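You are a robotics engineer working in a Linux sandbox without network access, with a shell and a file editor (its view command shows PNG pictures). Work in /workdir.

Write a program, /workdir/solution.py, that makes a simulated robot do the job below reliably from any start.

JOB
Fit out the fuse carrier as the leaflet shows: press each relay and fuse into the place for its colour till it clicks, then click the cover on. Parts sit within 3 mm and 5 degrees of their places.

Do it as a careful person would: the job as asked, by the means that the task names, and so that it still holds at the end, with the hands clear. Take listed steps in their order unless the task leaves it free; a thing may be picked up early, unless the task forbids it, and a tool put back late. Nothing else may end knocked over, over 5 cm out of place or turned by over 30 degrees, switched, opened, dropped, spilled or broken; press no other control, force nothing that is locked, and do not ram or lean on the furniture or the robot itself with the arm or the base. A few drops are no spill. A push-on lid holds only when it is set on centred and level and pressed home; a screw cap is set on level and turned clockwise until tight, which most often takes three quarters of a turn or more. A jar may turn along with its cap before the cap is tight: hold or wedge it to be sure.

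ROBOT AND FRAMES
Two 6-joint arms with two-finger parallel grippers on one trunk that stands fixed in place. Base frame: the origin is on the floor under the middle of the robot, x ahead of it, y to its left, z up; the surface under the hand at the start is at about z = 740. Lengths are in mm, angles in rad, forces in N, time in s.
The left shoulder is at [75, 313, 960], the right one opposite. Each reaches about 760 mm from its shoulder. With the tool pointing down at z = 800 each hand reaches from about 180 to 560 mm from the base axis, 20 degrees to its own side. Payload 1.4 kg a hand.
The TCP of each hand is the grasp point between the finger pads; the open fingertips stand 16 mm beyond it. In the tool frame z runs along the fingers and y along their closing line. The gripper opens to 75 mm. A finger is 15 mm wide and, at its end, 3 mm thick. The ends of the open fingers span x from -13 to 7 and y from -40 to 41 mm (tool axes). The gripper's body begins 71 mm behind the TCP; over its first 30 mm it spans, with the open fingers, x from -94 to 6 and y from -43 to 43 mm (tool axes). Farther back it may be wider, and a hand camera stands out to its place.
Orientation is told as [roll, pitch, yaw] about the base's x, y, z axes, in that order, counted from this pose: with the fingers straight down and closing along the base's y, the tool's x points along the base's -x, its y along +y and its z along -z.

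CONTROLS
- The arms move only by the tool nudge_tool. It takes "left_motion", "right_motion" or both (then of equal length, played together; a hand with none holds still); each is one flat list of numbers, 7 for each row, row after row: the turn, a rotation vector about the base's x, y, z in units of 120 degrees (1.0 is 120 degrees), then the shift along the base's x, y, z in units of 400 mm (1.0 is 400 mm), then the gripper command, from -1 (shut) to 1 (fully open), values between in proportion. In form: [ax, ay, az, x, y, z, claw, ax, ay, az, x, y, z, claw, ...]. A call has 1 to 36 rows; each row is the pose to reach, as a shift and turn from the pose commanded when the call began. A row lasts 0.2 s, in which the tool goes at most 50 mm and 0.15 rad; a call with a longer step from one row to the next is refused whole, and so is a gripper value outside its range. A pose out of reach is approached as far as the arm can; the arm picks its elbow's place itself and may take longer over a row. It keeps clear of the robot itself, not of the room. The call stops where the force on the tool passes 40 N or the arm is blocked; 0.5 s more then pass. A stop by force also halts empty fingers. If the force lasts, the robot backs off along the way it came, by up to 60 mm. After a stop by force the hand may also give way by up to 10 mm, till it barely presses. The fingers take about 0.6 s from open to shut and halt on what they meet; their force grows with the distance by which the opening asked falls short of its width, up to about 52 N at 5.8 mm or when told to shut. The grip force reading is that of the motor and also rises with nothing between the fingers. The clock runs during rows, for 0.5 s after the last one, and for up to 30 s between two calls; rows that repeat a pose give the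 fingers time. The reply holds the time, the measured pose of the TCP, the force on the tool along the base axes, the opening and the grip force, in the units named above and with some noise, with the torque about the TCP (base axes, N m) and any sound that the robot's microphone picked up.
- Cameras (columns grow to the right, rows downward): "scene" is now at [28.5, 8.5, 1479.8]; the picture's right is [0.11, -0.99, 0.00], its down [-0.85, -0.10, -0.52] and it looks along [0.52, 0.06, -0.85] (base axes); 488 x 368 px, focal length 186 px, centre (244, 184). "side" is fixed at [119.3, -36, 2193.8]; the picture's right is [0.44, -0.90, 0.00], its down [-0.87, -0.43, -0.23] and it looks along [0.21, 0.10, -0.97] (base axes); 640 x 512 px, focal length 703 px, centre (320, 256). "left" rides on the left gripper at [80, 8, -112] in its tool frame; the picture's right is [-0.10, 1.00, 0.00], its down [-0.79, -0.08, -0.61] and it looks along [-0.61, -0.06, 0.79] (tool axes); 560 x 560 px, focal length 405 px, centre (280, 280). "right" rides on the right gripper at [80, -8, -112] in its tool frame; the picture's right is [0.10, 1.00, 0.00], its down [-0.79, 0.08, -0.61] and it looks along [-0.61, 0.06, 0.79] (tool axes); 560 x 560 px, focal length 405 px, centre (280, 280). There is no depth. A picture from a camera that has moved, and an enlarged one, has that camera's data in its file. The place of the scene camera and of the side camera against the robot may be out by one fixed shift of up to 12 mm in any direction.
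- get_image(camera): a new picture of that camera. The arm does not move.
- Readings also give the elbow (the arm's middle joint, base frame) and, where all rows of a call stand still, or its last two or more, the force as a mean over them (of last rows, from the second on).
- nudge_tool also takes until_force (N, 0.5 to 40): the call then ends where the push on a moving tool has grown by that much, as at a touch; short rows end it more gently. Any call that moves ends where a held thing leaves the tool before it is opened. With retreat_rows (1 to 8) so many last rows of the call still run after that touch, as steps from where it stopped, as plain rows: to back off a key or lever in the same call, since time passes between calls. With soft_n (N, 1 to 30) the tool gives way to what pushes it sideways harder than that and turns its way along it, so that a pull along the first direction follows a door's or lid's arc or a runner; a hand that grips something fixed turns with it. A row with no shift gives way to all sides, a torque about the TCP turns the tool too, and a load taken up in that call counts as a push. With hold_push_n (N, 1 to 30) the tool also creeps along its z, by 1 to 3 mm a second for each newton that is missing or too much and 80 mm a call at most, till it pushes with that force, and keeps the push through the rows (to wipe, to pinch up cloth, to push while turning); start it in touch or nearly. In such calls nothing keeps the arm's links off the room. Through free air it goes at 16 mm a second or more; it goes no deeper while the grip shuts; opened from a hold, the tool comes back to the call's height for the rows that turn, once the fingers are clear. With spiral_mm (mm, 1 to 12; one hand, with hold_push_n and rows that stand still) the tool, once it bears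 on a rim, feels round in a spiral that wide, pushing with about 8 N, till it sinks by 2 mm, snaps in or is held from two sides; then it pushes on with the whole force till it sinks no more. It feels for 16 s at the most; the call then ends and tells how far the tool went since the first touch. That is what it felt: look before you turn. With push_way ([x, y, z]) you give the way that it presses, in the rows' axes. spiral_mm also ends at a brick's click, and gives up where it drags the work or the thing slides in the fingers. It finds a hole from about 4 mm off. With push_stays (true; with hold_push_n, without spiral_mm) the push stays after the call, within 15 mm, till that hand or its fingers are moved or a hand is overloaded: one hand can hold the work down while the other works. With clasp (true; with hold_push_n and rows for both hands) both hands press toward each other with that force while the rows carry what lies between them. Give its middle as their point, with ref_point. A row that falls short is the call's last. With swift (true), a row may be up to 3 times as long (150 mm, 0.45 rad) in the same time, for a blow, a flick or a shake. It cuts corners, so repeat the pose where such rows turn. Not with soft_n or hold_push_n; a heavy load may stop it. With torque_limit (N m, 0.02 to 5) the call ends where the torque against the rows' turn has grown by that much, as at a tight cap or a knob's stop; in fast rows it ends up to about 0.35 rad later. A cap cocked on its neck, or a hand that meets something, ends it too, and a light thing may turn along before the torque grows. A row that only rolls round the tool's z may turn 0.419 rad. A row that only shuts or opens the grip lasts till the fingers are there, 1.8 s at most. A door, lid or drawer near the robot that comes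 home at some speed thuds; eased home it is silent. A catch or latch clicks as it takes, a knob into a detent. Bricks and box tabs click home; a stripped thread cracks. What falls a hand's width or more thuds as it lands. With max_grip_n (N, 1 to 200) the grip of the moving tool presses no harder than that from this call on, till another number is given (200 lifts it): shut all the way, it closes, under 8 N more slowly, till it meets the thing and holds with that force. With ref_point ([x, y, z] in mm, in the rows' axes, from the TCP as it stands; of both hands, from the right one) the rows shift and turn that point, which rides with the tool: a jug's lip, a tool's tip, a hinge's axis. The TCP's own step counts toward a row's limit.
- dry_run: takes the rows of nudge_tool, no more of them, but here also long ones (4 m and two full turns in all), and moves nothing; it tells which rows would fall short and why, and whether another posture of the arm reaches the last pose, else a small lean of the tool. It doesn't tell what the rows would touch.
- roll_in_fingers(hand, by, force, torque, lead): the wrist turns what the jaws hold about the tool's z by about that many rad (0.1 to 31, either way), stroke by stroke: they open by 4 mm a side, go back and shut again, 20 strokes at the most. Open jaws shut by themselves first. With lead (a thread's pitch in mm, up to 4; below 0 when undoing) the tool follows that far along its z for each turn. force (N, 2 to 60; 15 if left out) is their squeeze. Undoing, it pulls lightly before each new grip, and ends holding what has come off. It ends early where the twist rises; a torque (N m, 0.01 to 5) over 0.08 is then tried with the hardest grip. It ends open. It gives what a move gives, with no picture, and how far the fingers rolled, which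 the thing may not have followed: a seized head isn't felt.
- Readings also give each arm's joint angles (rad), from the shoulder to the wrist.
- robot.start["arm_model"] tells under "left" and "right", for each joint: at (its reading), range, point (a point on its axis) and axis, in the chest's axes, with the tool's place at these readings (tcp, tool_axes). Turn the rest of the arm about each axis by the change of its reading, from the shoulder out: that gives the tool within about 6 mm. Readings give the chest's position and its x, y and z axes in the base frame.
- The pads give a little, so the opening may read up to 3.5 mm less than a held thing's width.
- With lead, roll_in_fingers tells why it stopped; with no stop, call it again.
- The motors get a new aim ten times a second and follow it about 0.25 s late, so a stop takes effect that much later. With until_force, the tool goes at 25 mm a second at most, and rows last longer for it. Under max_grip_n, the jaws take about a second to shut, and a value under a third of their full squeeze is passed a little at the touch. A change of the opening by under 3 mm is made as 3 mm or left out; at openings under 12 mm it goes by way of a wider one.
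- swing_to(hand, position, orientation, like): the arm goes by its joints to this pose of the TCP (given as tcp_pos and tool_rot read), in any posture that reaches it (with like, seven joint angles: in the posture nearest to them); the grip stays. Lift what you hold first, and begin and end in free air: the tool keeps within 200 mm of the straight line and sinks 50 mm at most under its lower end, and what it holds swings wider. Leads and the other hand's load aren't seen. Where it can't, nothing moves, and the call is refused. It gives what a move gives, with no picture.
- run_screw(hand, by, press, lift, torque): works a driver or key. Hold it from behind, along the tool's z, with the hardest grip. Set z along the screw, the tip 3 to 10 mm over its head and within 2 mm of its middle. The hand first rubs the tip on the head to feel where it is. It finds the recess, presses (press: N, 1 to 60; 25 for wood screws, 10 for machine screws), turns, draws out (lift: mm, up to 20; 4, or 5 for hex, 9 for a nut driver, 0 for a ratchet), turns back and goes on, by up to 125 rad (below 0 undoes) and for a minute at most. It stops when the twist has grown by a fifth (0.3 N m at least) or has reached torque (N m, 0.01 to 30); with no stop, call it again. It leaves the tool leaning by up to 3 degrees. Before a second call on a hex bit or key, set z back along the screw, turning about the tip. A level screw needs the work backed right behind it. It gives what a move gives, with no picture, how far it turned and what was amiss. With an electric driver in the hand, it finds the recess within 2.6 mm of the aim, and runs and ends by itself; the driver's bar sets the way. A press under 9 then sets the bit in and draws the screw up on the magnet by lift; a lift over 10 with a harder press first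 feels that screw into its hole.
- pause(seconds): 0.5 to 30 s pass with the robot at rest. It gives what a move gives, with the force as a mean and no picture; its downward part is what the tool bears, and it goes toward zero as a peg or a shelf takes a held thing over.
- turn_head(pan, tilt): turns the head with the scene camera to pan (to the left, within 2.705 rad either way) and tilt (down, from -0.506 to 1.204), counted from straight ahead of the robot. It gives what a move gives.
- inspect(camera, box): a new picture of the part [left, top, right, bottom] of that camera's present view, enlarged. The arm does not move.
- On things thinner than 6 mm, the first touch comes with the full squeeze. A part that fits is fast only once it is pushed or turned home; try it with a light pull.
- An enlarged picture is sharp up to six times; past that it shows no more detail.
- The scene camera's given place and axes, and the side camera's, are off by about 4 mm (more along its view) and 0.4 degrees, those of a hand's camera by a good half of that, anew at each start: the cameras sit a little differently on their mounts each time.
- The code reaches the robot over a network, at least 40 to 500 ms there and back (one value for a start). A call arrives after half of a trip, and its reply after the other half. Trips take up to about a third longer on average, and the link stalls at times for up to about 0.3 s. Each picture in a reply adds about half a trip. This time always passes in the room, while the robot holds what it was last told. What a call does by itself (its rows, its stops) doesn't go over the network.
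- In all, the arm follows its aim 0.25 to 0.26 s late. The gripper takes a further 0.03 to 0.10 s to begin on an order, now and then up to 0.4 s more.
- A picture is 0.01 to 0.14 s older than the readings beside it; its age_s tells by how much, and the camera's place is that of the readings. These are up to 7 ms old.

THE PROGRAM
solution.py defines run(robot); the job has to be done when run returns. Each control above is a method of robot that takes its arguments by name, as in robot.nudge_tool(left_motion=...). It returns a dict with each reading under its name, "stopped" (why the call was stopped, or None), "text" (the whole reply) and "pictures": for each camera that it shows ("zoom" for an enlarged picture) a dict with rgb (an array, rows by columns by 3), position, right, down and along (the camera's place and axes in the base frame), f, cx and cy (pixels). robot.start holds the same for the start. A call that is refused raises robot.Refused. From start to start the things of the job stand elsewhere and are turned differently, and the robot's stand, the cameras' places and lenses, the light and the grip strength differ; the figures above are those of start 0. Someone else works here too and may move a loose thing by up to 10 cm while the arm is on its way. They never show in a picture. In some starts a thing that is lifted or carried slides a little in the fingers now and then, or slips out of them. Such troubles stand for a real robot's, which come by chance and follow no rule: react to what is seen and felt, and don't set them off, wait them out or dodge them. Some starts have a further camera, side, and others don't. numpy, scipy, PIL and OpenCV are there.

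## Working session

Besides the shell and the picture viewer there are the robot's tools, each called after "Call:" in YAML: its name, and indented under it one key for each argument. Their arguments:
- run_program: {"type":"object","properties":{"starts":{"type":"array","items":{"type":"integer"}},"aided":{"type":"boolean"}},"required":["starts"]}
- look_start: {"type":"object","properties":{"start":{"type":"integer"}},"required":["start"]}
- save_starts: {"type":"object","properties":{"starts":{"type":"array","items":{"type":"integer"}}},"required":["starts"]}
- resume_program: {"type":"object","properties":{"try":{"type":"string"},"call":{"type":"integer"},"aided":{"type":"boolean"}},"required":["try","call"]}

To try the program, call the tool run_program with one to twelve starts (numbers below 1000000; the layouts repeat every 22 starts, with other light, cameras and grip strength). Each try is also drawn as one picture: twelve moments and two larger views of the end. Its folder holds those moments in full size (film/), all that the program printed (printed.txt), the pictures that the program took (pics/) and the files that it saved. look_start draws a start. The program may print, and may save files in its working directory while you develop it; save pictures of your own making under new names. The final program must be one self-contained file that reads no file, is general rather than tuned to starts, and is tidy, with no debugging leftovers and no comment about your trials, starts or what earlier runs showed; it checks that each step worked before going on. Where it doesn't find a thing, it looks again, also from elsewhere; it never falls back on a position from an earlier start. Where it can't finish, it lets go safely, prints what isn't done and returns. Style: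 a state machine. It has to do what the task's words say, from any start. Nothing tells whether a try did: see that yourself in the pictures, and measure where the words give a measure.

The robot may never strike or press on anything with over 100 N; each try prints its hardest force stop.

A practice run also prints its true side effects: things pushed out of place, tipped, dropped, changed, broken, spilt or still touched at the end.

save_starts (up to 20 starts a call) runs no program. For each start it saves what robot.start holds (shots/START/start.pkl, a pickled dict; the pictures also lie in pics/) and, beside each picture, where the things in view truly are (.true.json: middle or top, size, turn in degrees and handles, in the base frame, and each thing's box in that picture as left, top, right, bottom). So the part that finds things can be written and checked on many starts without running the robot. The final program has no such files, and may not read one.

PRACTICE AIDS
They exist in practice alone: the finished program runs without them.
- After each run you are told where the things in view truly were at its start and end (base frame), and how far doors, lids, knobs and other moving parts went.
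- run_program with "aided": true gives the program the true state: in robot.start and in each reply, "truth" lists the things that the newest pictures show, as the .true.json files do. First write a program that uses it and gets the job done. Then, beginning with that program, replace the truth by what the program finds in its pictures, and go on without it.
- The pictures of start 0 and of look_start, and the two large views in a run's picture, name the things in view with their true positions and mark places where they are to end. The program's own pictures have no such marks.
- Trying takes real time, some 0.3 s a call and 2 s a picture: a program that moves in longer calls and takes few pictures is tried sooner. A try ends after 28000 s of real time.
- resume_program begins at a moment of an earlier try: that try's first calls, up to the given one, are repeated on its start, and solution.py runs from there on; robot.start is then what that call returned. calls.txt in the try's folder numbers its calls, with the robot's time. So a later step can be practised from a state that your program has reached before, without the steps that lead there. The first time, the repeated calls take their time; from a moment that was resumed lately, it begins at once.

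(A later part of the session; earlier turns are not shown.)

```bash
cd /workdir && cat dev/t_lag2.py; echo ------; cat dev/t_lag3.py; cd dev; python t_lag3.py | tail -30
```

```text
from t_lag import *
D=data(); rows=[m for r in D.values() for m in r]
for m in rows: m['ok']=(length(m['force'])<3.2)&(abs(m['way'])>.99)&((m['q1']-m['q0'])*m['way']>.004)&(m['z']>770); m['fast']=abs(m['last']).max()>.03
Y=np.array([m['lag'] for m in rows])*1e3; W=np.array([m['way'] for m in rows]); L=np.array([m['load'] for m in rows]); OK=np.array([m['ok'] for m in rows]); F=np.array([m['fast'] for m in rows]); Q=np.array([m['q1'] for m in rows]); dQ=np.array([m['q1']-m['q0'] for m in rows])
E=np.zeros_like(Y)
for j in range(6):
    X=np.column_stack([W[:,j]*0+1,L[:,j],W[:,j],W[:,j]*abs(L[:,j]),W[:,j]*F]); ok=OK[:,j]&(abs(Y[:,j])<45); OK[:,j]=ok; b=np.linalg.lstsq(X[ok],Y[ok,j],rcond=None)[0]; E[:,j]=Y[:,j]-X@b
    P=np.array([m['parts'][j,0]+m['parts'][j,1]*m['way'][j] for m in rows])*1e3
    pair=ok[1:]&ok[:-1]&(abs(dQ[1:]).max(1)<.3)
    rs=lambda e:round(1.48*np.median(abs(e)),1)
    print(j+1,b,ok.sum(),'global',E[ok&~F,j].std().round(1),rs(E[ok&~F,j]),'filter',(Y[:,j]-P)[ok&~F].std().round(1),rs((Y[:,j]-P)[ok&~F]),'autocorr slow/fast',[np.corrcoef(E[1:,j][p],E[:-1,j][p])[0,1].round(2) for p in (pair&~F[:-1],pair&F[:-1])])
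ok=OK[:,1:4].all(1); print(np.corrcoef(E[ok,1:4].T))
P=np.array([m['parts'][:,0]+m['parts'][:,1]*m['way'] for m in rows])*1e3
def tip(m,e):
    T=forward(m['S'],m['q1']); return turn(2,-m['q1'][0])[:3,:3]@(jacobian(m['S'],m['q1'],place(T,FINGERTIP))[:3]@e/1e3)
ok=OK[:,1:4].all(1)&~F; mask=np.array([0,1,1,1,0,0])
for name,R in (('global',E),('filter',Y-P)):
    t=np.array([tip(m,e*mask) for m,e,o in zip(rows,R,ok) if o]); print(name,len(t),'radial,vertical',t.mean(0)[[0,2]],t.std(0)[[0,2]],np.percentile(abs(t),95,axis=0)[[0,2]])
    o2=OK[:,[0,4,5]].all(1)&~F; t=np.array([tip(m,e*(1-mask)) for m,e,o in zip(rows,R,o2) if o]); print('   lateral',len(t),t.std(0)[1],np.percentile(abs(t),95,axis=0)[1])
i=0
for k,r in D.items():
    s=slice(i,i+len(r)); i+=len(r); print(k[0][4:],k[1][0],[round((E[s,j]*W[s,j])[OK[s,j]].mean(),1) for j in range(6)],[round((E[s,j])[OK[s,j]].mean(),1) for j in range(6)])
# stuck joints: lag beyond kinetic friction, moved or not
for j in range(6):
    pull=np.array([m['aims'][-1][j]-m['q0'][j] for m in rows])*1e3; fr=np.array([3.3,0,5.5,6,5.5,4.8])[j]+(6+8.5*L[:,1])*(j==1); ex=abs(pull)-fr; free=np.array([length(m['force'])<3.2 and m['z']>770 for m in rows])&~F
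    print(j+1,[(b,round(np.mean((dQ[:,j]*np.sign(pull))[free&(abs(ex-b)<1)]*1e3),1),round(np.std((dQ[:,j]*np.sign(pull))[free&(abs(ex-b)<1)]*1e3),1)) for b in (-2,0,2,4,6,8,10,14)])
------
from off import *
rows=[]
for f in sorted(glob.glob('/workdir/runs/024_start10/states/*'))[::2]:
    j=load_job(f,None,vars(full)); r=j.rig.reply
    for a in j.rig.arms[:1]:
        ja=np.delete(r[a.name+'_joint angles'],2); 
        T=shift(r[a.name+'_tcp_pos'])@pose(Rotation.from_euler('xyz',r[a.name+'_tool_rot']).as_matrix())@POINTING_DOWN
        rows.append(np.r_[ja,solve_joints(a.drawn_stand,T),a.joints])
R=np.array(rows); np.set_printoptions(precision=4); print(r['left_joint angles'],r['left_tcp_pos'],r['left_tool_rot'],R[-1])
R[:,4]-=np.pi/2
for s in (1,-1): print((R[:,4]*s-R[:,10]).std())
np.set_printoptions(precision=1)
d=(R[:,6:12]-R[:,:6])*1e3; print(d.mean(0),d.std(0)); print(np.corrcoef(d[:,1:4].T))
c=abs(R[:,12:]-R[:,6:12]).max(1)>1e-6; d=(R[c,12:]-R[c,:6])*1e3; print(c.sum(),d.mean(0),d.std(0))
for r in R[np.argsort(R[:,2])][:40:4]: print(r[2].round(2),(r[6:12]-r[:6])*1e3,(r[12:]-r[:6])*1e3)
[0.284, 1.035, 0.0, 0.93, 0.997, 0.92, -1.292] [546.3, 88.3, 825.6] [0.01, -0.672, -1.64] [ 0.284   1.035   0.93    0.997   0.92   -1.292  -0.2828  1.0384  0.9234  1.0005 -0.6513  1.293  -0.2831  1.0352  0.9297  0.9948 -0.6503  1.2934]
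0.0009507841679955205
0.4507102133790471
[ 919.8    0.8   -1.5    0.7    0.3 -210.8] [1791.     1.2    1.5    1.3    1.  1356.8]
[[ 1.  -0.8  0.5]
 [-0.8  1.  -0.7]
 [ 0.5 -0.7  1. ]]
19 [-1077.2     0.1     0.1    -1.     -0.1   240.4] [ 960.2    1.4    2.     1.7    1.  2261.7]
0.89 [ 287.2    3.2   -4.2    4.    -1.4 3738.7] [ 286.7    2.6   -3.4    0.8   -1.6 3739.9]
0.94 [  520.8     1.1    -1.4    -0.1    -1.5 -2275.5] [  519.2     2.4    -3.6     1.3    -1.9 -2276. ]
1.01 [ -630.7     1.6    -4.      3.4    -1.3 -2759.2] [ -630.7     1.6    -4.      3.4    -1.3 -2759.2]
1.24 [-598.4    0.1   -0.5    0.4   -1.1 -388.3] [-598.7    1.2   -0.4   -1.    -0.5 -388.8]
1.37 [-575.5    1.1   -2.5    1.2   -1.5 -395.7] [-575.5    1.1   -2.5    1.2   -1.5 -395.7]
1.54 [-1702.4     0.     -1.5     1.2     0.4  2244.8] [-1702.4    -0.3    -0.2    -1.7     1.3  2246.9]
1.58 [-1981.1    -0.7     1.7    -3.2     0.7 -3052.3] [-1982.3    -0.5     1.5    -2.8    -0.  -3052.4]
1.6 [-1999.6     0.6    -0.7    -0.1    -0.5 -3043.1] [-1999.6     0.6    -0.7    -0.1    -0.5 -3043.1]
1.64 [-1912.1    -0.5    -1.1     2.5     0.4 -3337.9] [-1912.1    -0.5    -1.1     2.5     0.4 -3337.9]
1.74 [-1186.3    -0.8    -0.4     1.2     0.6  2151. ] [-1186.3    -0.8    -0.4     1.2     0.6  2151. ]
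```

```bash
cd /workdir/dev && cat t_lag.py; python t_lag2.py | tail -32
```

```text
from off import *
RUNS={'019_start1':9999,'019_start2':9999,'023_start5':9999,'023_start6':9999,'024_start5':630,'024_start6':420,'024_start9':9999,'024_start10':377}
def data():
    out={}
    for r,lim in RUNS.items():
        M=moves(r); stop=min([m['call'] for m in M if m['stopped']]+[9999])
        for name,y in (('left',300),('right',-300)):
            S=shift((60,y,960)); rows=[]
            for m in M:
                if m['arm']!=name or m['call']>=stop or (name=='right' and m['call']>lim) or m['goal'] is None: continue
                A=np.vstack([m['aim0'],m['aims']]); 
                way=np.zeros(6)
                for s in np.diff(A,axis=0): way=np.clip(way+s/.004,-1,1)
                m.update(way=way,lag=A[-1]-m['q1'],load=gravity_load(S,m['q1']),z=forward(S,m['q1'])[2,3],n=len(A)-1,last=A[-1]-A[-2],S=S)
                rows.append(m)
            out[r,name]=rows
    return out
if __name__=='__main__':
  D=data()
  for j in range(6):
    print('joint',j+1)
    for k,rows in D.items():
        rows=[m for m in rows if length(m['force'])<2.8 and abs(m['way'][j])>.99 and (m['q1']-m['q0'])[j]*m['way'][j]>.004 and m['z']>770]
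        if len(rows)<25: continue
        y=np.array([m['lag'][j] for m in rows])*1e3; w=np.array([m['way'][j] for m in rows]); l=np.array([m['load'][j] for m in rows]); fast=np.array([m['n']<=4 and abs(m['last']).max()>.06 for m in rows])*1.; v=np.array([m['last'][j]/max(abs(m['last']).max(),.13) for m in rows])
        def fit(*c):
            X=np.column_stack(c); b=np.linalg.lstsq(X,y,rcond=None)[0]; e=y-X@b; return b.round(1),round(e[fast==0].std(),1),round(e[fast==1].std(),1)
        if j in (1,2) or k[0]=='024_start9': print(' ',k[0][4:],k[1][0],len(y),*fit(w*0+1,w),'|',*fit(w*0+1,l,w,w*abs(l),v*fast),'load',l.min().round(2),l.max().round(2))
4 [ 0.46 -2.8   5.02  2.79 -1.27] 1565 global 5.8 5.1 filter 6.9 6.6 autocorr slow/fast [np.float64(0.12), np.float64(0.13)]
5 [-0.01 -3.02  3.59  8.36  0.7 ] 1143 global 3.7 3.2 filter 5.2 4.1 autocorr slow/fast [np.float64(0.17), np.float64(0.2)]
6 [-0.13 -0.    4.83  0.    0.2 ] 1214 global 3.4 3.4 filter 4.4 4.5 autocorr slow/fast [np.float64(0.09), np.float64(0.15)]
[[ 1.   -0.66  0.46]
 [-0.66  1.   -0.67]
 [ 0.46 -0.67  1.  ]]
global 501 radial,vertical [0.25 0.28] [1.52 1.85] [1.99 2.71]
   lateral 155 1.1750512606569572 1.3603857665035142
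filter 501 radial,vertical [-0.02  0.23] [1.93 2.24] [3.36 4.16]
   lateral 155 1.7009403592056611 2.8836586449852546
start1 l [np.float64(0.4), np.float64(-0.1), np.float64(-0.1), np.float64(-1.3), np.float64(-0.2), np.float64(-0.1)] [np.float64(1.6), np.float64(1.3), np.float64(-1.0), np.float64(1.2), np.float64(-0.9), np.float64(0.6)]
start1 r [np.float64(-0.4), np.float64(-0.1), np.float64(-1.1), np.float64(-0.2), np.float64(0.7), np.float64(0.9)] [np.float64(-0.6), np.float64(0.6), np.float64(-1.4), np.float64(-0.3), np.float64(0.0), np.float64(-0.5)]
start2 l [np.float64(0.4), np.float64(-1.4), np.float64(-0.7), np.float64(0.7), np.float64(-1.2), np.float64(1.2)] [np.float64(1.2), np.float64(0.8), np.float64(-0.9), np.float64(0.6), np.float64(0.4), np.float64(0.8)]
start2 r [np.float64(-0.5), np.float64(0.2), np.float64(0.0), np.float64(0.2), np.float64(0.6), np.float64(-1.0)] [np.float64(-0.7), np.float64(0.5), np.float64(-1.3), np.float64(0.3), np.float64(0.9), np.float64(-2.1)]
start5 l [np.float64(0.7), np.float64(-0.1), np.float64(-0.1), np.float64(-0.5), np.float64(1.1), np.float64(-1.1)] [np.float64(1.5), np.float64(-0.7), np.float64(0.5), np.float64(-0.0), np.float64(-0.3), np.float64(1.5)]
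start5 r [np.float64(1.1), np.float64(0.2), np.float64(0.2), np.float64(-0.2), np.float64(-0.0), np.float64(-0.1)] [np.float64(-0.2), np.float64(-1.5), np.float64(2.2), np.float64(-1.9), np.float64(0.3), np.float64(0.0)]
start6 l [np.float64(-0.5), np.float64(0.3), np.float64(0.0), np.float64(-1.1), np.float64(-0.5), np.float64(-0.3)] [np.float64(-0.1), np.float64(0.2), np.float64(0.6), np.float64(-0.1), np.float64(0.4), np.float64(0.8)]
start6 r [np.float64(-0.0), np.float64(-0.2), np.float64(-0.2), np.float64(0.5), np.float64(-0.2), np.float64(0.3)] [np.float64(0.1), np.float64(0.3), np.float64(-1.6), np.float64(2.0), np.float64(-0.3), np.float64(-0.5)]
start5 l [np.float64(-0.1), np.float64(0.6), np.float64(0.1), np.float64(0.7), np.float64(0.7), np.float64(-1.2)] [np.float64(0.6), np.float64(1.0), np.float64(-0.1), np.float64(-1.2), np.float64(-0.6), np.float64(0.1)]
start5 r [np.float64(0.2), np.float64(0.3), np.float64(0.2), np.float64(-0.5), np.float64(-0.8), np.float64(-0.6)] [np.float64(-0.4), np.float64(0.0), np.float64(0.2), np.float64(-0.4), np.float64(-1.0), np.float64(-1.1)]
start6 l [np.float64(-0.4), np.float64(0.9), np.float64(1.0), np.float64(0.4), np.float64(0.3), np.float64(-0.8)] [np.float64(-0.7), np.float64(0.6), np.float64(-0.5), np.float64(-0.3), np.float64(0.2), np.float64(-0.2)]
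start6 r [np.float64(0.5), np.float64(0.9), np.float64(-0.2), np.float64(0.2), np.float64(-0.4), np.float64(-0.1)] [np.float64(-0.5), np.float64(0.5), np.float64(-0.8), np.float64(-0.0), np.float64(0.4), np.float64(-1.4)]
start9 l [np.float64(-2.1), np.float64(-0.3), np.float64(-0.2), np.float64(-0.7), np.float64(0.7), np.float64(-1.0)] [np.float64(-1.0), np.float64(-1.0), np.float64(0.1), np.float64(2.4), np.float64(0.5), np.float64(0.2)]
start9 r [np.float64(0.6), np.float64(-0.4), np.float64(0.2), np.float64(-0.0), np.float64(-0.8), np.float64(-0.3)] [np.float64(-0.9), np.float64(0.2), np.float64(0.5), np.float64(-1.0), np.float64(0.6), np.float64(-0.4)]
start10 l [np.float64(-0.1), np.float64(-0.1), np.float64(1.1), np.float64(0.5), np.float64(-0.1), np.float64(1.7)] [np.float64(-0.0), np.float64(-0.8), np.float64(1.3), np.float64(-1.0), np.float64(0.2), np.float64(0.5)]
start10 r [np.float64(0.5), np.float64(-0.8), np.float64(-0.7), np.float64(1.4), np.float64(1.4), np.float64(2.0)] [np.float64(-0.2), np.float64(-1.3), np.float64(0.9), np.float64(-0.0), np.float64(-0.4), np.float64(-0.2)]
1 [(-2, np.float64(0.8), np.float64(1.3)), (0, np.float64(1.7), np.float64(1.4)), (2, np.float64(2.8), np.float64(1.4)), (4, np.float64(3.6), np.float64(1.5)), (6, np.float64(5.2), np.float64(1.3)), (8, np.float64(7.9), np.float64(1.4)), (10, np.float64(10.0), np.float64(1.7)), (14, np.float64(12.9), np.float64(1.1))]
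2 [(-2, np.float64(2.3), np.float64(2.2)), (0, np.float64(2.6), np.float64(2.5)), (2, np.float64(3.5), np.float64(2.6)), (4, np.float64(4.5), np.float64(3.8)), (6, np.float64(6.6), np.float64(4.2)), (8, np.float64(6.8), np.float64(4.4)), (10, np.float64(12.2), np.float64(4.0)), (14, np.float64(12.8), np.float64(4.1))]
3 [(-2, np.float64(1.9), np.float64(4.1)), (0, np.float64(4.7), np.float64(4.6)), (2, np.float64(2.8), np.float64(4.0)), (4, np.float64(5.8), np.float64(5.6)), (6, np.float64(6.1), np.float64(4.1)), (8, np.float64(7.5), np.float64(4.4)), (10, np.float64(9.0), np.float64(4.4)), (14, np.float64(15.3), np.float64(6.9))]
4 [(-2, np.float64(2.6), np.float64(3.9)), (0, np.float64(2.9), np.float64(5.0)), (2, np.float64(5.8), np.float64(4.2)), (4, np.float64(6.6), np.float64(5.5)), (6, np.float64(8.4), np.float64(6.7)), (8, np.float64(9.4), np.float64(5.4)), (10, np.float64(13.7), np.float64(7.1)), (14, np.float64(14.3), np.float64(4.7))]
5 [(-2, np.float64(1.3), np.float64(1.7)), (0, np.float64(2.0), np.float64(2.0)), (2, np.float64(2.6), np.float64(2.2)), (4, np.float64(3.8), np.float64(2.6)), (6, np.float64(4.6), np.float64(2.8)), (8, np.float64(6.9), np.float64(3.1)), (10, np.float64(7.9), np.float64(3.2)), (14, np.float64(12.4), np.float64(2.8))]
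6 [(-2, np.float64(0.9), np.float64(1.9)), (0, np.float64(2.1), np.float64(1.8)), (2, np.float64(3.0), np.float64(2.0)), (4, np.float64(4.6), np.float64(2.5)), (6, np.float64(5.5), np.float64(2.5)), (8, np.float64(7.3), np.float64(3.1)), (10, np.float64(8.3), np.float64(2.7)), (14, np.float64(10.5), np.float64(2.8))]
```

```bash
cd /workdir && grep -h "out of reach, app" runs/0{19,20,21,22,23,24}*/log.txt | sed 's/^c[0-9]* v[0-9]* [0-9]*s *//' | sed 's/[0-9.-]\+/N/g' | sort | uniq -c | sort -rn | head -12; grep -c "out of reach, app" runs/0{19,23,24}*/log.txt; grep -h "out of reach, app" runs/024_start5/log.txt | head -4;  grep -h "TEXT" runs/0{19,23,24}*/log.txt | grep -v "out of reach, app" | sed 's/^c[0-9]* v[0-9]* [0-9]*s *//' | sed 's/[0-9.-]\+/N/g' | cut -c1-150 | sort | uniq -c | sort -rn | head -22
```

```text
     12 TEXT right hand out of reach, approached as far as the arm can: row N (row N: joint N at its end (N is at the shoulder); short by N mm and N rad)
      5 TEXT right hand out of reach, approached as far as the arm can: row N (row N: the arm would meet the robot's body; short by N mm and N rad)
      3 TEXT right hand out of reach, approached as far as the arm can: row N (row N: the arm would meet the other arm; short by N mm and N rad)
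runs/019_start1/log.txt:0
runs/019_start2/log.txt:0
runs/023_start5/log.txt:0
runs/023_start6/log.txt:0
runs/024_start10/log.txt:5
runs/024_start5/log.txt:15
runs/024_start6/log.txt:0
runs/024_start9/log.txt:0
c634 v149 735s   TEXT right hand out of reach, approached as far as the arm can: row 1 (row 1: the arm would meet the other arm; short by 5.0 mm and 0.017 rad)
c635 v149 736s   TEXT right hand out of reach, approached as far as the arm can: row 1 (row 1: the arm would meet the other arm; short by 44.0 mm and 0.122 rad)
c637 v150 737s   TEXT right hand out of reach, approached as far as the arm can: row 1 (row 1: the arm would meet the other arm; short by 26.0 mm and 0.07 rad)
c681 v159 796s   TEXT right hand out of reach, approached as far as the arm can: row 4 (row 4: joint 4 at its end (1 is at the shoulder); short by 5.0 mm and 0.017 rad)
    607 TEXT stops so far: N, the hardest at N N
     44 TEXT heard: snap
      4 TEXT heard: snap | stops so far: N, the hardest at N N
```

```bash
cd /workdir && for r in 024_start5 024_start9 024_start10; do grep -E "landed|borne|push |STATE SET_IN" runs/$r/log.txt | cut -d' ' -f1,4- | cut -c1-110 | awk '{printf "%s | ", $0; if ($2=="push") print ""}' | sed 's/STATE SET_IN//; s/  */ /g' | cut -c1-260; done; grep -hE "landed|borne|push " runs/02[12]*/log.txt | cut -d' ' -f1,4- | cut -c1-100 | head -20
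```

```text
c112 K1 t=221 | c118 landed 0.74 [ 0.45 0.29 10.36] [-0.4 0.1 -0.2] | c119 borne 3.85 [0.09 0.2 7.25] [ 2.3 0.4 -1.3] | c120 push 22.00 1 [-0.79 0.67 -0.25 0.48 -0.09 0.21] [-2.6 -0.3 -0.1] | 
c173 K2 t=323 | c179 landed 2.03 [ 0.13 -0.87 9.07] [ 1. 0.2 -0.2] | c180 borne 3.80 [ 0.39 -0.42 7.3 ] [-0.3 -0.3 0.1] | c181 push 22.00 1 [-0.04 -0.66 -0.53 0.02 0.11 -0.07] [ 0.1 1.6 -0.5] | 
c276 K3 t=486 | c284 landed 1.43 [-0.43 -0.31 9.67] [ 0. -1. 0.3] | c285 borne 4.54 [-0.52 -0.77 6.56] [-3. -1.1 -2.7] | c286 push 22.00 1 [-0.62 0.88 0.03 0.22 0.08 0.06] [-1.3 1.2 3.7] | 
c347 K4 t=603 | c353 landed 1.01 [ 0.4 -0.94 10.09] [0.8 0.8 0.1] | c354 borne 4.18 [0.05 0.32 6.92] [-2.5 -0.9 2.2] | c355 push 22.00 1 [-0.11 0.22 0.84 0.35 -0.23 -0.09] [-1. -0.6 2.9] | 
c474 F1 t=781 | c481 landed 1.76 [ 0.06 1.05 10.24] [-0.6 -0.3 -0.4] | c482 borne -0.29 [ 1.72 2.02 12.29] [ 2.7 2.7 -2. ] | c487 landed 1.00 [ 1.8 1.21 11. ] [ 1.7 1.4 -0.8] | c488 borne 5.19 [-0.01 0.29 6.81] [-3.2 -3.4 0.8] | c489 push 22.00 1 [-0.96 1.25 -
c531 F2 t=869 | c539 landed 2.38 [-0.6 0.31 9.62] [-0.2 -0.8 2.7] | c540 borne 5.24 [-1.22 0.22 6.76] [-2.8 -3.1 -0.6] | c541 push 22.00 1 [-0.47 0.15 -0.05 -0.08 -0.15 0.07] [-2.2 -1.6 2.4] | 
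c584 F3 t=956 | c590 landed 1.98 [ 0.26 0.44 10.02] [-1.4 0.5 0.3] | c591 borne 3.77 [-0.05 0.58 8.23] [-1.7 0.1 -0.4] | c592 push 22.00 1 [-0.41 0.69 -0.19 -0.14 -0.36 -0.21] [ 1.1 -0.5 3.4] | 
c636 F4 t=1034 | c644 landed 2.59 [ 0.04 -0.45 9.41] [-0.6 -0.4 4. ] | c645 push 22.00 1 [-0.27 -0.26 -0.08 -0.06 0.11 -0.01] [ 0.5 -0.8 3.2] | 
c113 K1 t=188 | c119 landed 0.24 [ 0.16 -1.87 10.86] [ 1.7 -0.6 1.7] | c120 borne 1.49 [-0.18 -0.79 9.61] [0.2 0.4 0.8] | c125 landed 0.50 [ 1.08 -0.15 10.6 ] [0.3 0. 1.5] | c126 borne 1.97 [0.48 0.04 9.13] [-1.6 0.8 2.4] | c133 landed 1.55 [ 0.13 -0.37 9.55] 
c183 K2 t=288 | c190 landed 2.47 [1. 0.4 8.63] [ 3.3 -0.4 2.8] | c191 borne 3.84 [0.15 0.2 7.26] [-0.2 -0.4 -0.1] | c192 push 22.00 1 [-0.31 -0.35 -0.49 0.05 0.12 -0.16] [-2.3 -0.5 -0.2] | 
c233 K3 t=363 | c239 landed 2.35 [-1.01 -0.1 8.75] [-1.1 -1.7 0.4] | c240 borne 3.92 [-0.07 -0.14 7.18] [-0.9 0.1 -0.6] | c241 push 22.00 1 [-0.84 0.37 -0.16 0.17 -0.11 0.01] [ 0.9 0.5 -0.9] | 
c286 K4 t=444 | c294 landed 2.20 [-0.29 -0.72 8.9 ] [ 0.5 -0.1 0.7] | c295 borne 4.88 [-0.24 0.03 6.22] [-2. 0.4 -1.6] | c296 push 22.00 1 [-0.15 0.45 0.03 0.25 0.26 -0.05] [ 0.3 -0.7 1.7] | 
c336 F1 t=514 | c342 landed 0.71 [ 0.01 -0.51 11.29] [-2. -0.6 -0.1] | c343 borne 3.29 [-0.4 -0.1 8.71] [0. 0.8 3.7] | c344 push 22.00 1 [-1.07 0.05 0.49 -0.28 0.33 -0.05] [-1.4 -2.2 -0.4] | 
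c478 F3 t=708 | c484 landed 1.30 [ 0.57 -0.08 10.7 ] [ 0.3 -0.6 2.1] | c485 borne 3.01 [-0.32 0.17 8.99] [-2. -1.1 -0.6] | c486 push 22.00 1 [ 0.32 -0.81 0.14 -0.18 -0.11 -0.43] [-2.5 -1.1 -0.4] | 
c525 F4 t=779 | c533 landed 1.40 [ 0.25 -0.48 10.6 ] [ 0.7 -0.7 1.5] | c534 borne 2.53 [-0.14 -1. 9.47] [-0.7 -0.5 0.1] | c535 push 22.00 1 [ 0.39 -1.03 0.66 -0.47 0.22 -0.12] [-1. 0.1 5.8] | 
c135 K1 t=242 | c143 landed 3.00 [0.74 0.37 8.1 ] [ 0.2 -0.3 0.8] | c144 push 22.00 1 [ 0.29 0.81 -0.98 0.14 -0.02 -0.02] [-2.6 0.3 5.6] | 
c205 K2 t=349 | c213 landed 1.77 [1.44 0.85 9.33] [-1. 1.3 0. ] | c214 borne 4.50 [1.96 0.34 6.6 ] [ 0.6 -0.3 1.1] | c215 push 22.00 0 [ 3.5 0.27 -1.24 -0.32 -0.73 0. ] [-1. 1.4 -1.1] | 
c216 push 32.00 0 [ 3.66 0.11 -0.31 -0.07 -0.49 0.15] [ 0.9 -0.1 -1.7] | 
c217 push 42.00 0 [ 4.31 -0.6 0.62 -0.88 -1. -0.17] [ 1.1 0.5 -2.9] | 
c231 push 22.00 1 [ 4.69 -1.24 1.68 -0.45 -1.01 0.1 ] [-2.5 0.3 1.6] | 
c308 K3 t=522 | c315 landed 2.06 [1.7 0.14 9.04] [-2.3 1.2 -0.2] | c316 borne 1.44 [1.51 1.07 9.66] [-1.8 -0.1 1.9] | c322 landed 3.32 [-0.58 -1.28 7.78] [-3.9 2.3 -0.4] | c323 push 22.00 1 [-0.95 -0.44 -3.07 0.34 0.36 -0.24] [ 1.3 -1.5 1.1] | 
c446 K4 t=720 | c454 landed 1.40 [10.05 4.98 9.7 ] [-0.9 0. 6.9] | c461 landed -5.18 [-3.21 -2.04 16.28] [ 2.3 1.4 -0.1] | c468 landed -2.00 [-2.85 -2.64 13.1 ] [ 2.7 1. -0.8] | c475 landed -2.38 [-1.81 -2.36 13.48] [ 3.1 -0.1 0.1] | c478 STATE SET_IN K4 t=769
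c550 F1 t=880 | c557 landed 1.92 [ 0.86 0.36 10.08] [-1.5 0.9 0.6] | c558 borne 5.45 [0.55 0.55 6.55] [ 0.6 -0.5 4.2] | c559 push 22.00 1 [ 0. 0.11 -0.27 -0.01 -0.13 0.31] [-1.3 1. 4.2] | 
c682 F2 t=1060 | c689 landed 3.60 [0.75 0.89 8.4 ] [-0.7 -0.2 -0.8] | c690 push 22.00 1 [ 0.49 0.7 -2.13 -0.1 0.22 0.06] [-4.3 0.1 -0.3] | 
c783 F3 t=1203 | c792 landed 1.93 [-0.2 0.1 10.07] [-2.1 -0.8 -0.2] | c793 borne 5.49 [ 0.14 -0.1 6.51] [-0.9 0.8 0.2] | c794 push 22.00 1 [-0.06 0.39 0.09 -0.15 0.01 0.16] [-0.8 -2.1 3.6] | 
c1049 F4 t=1589 | 
```

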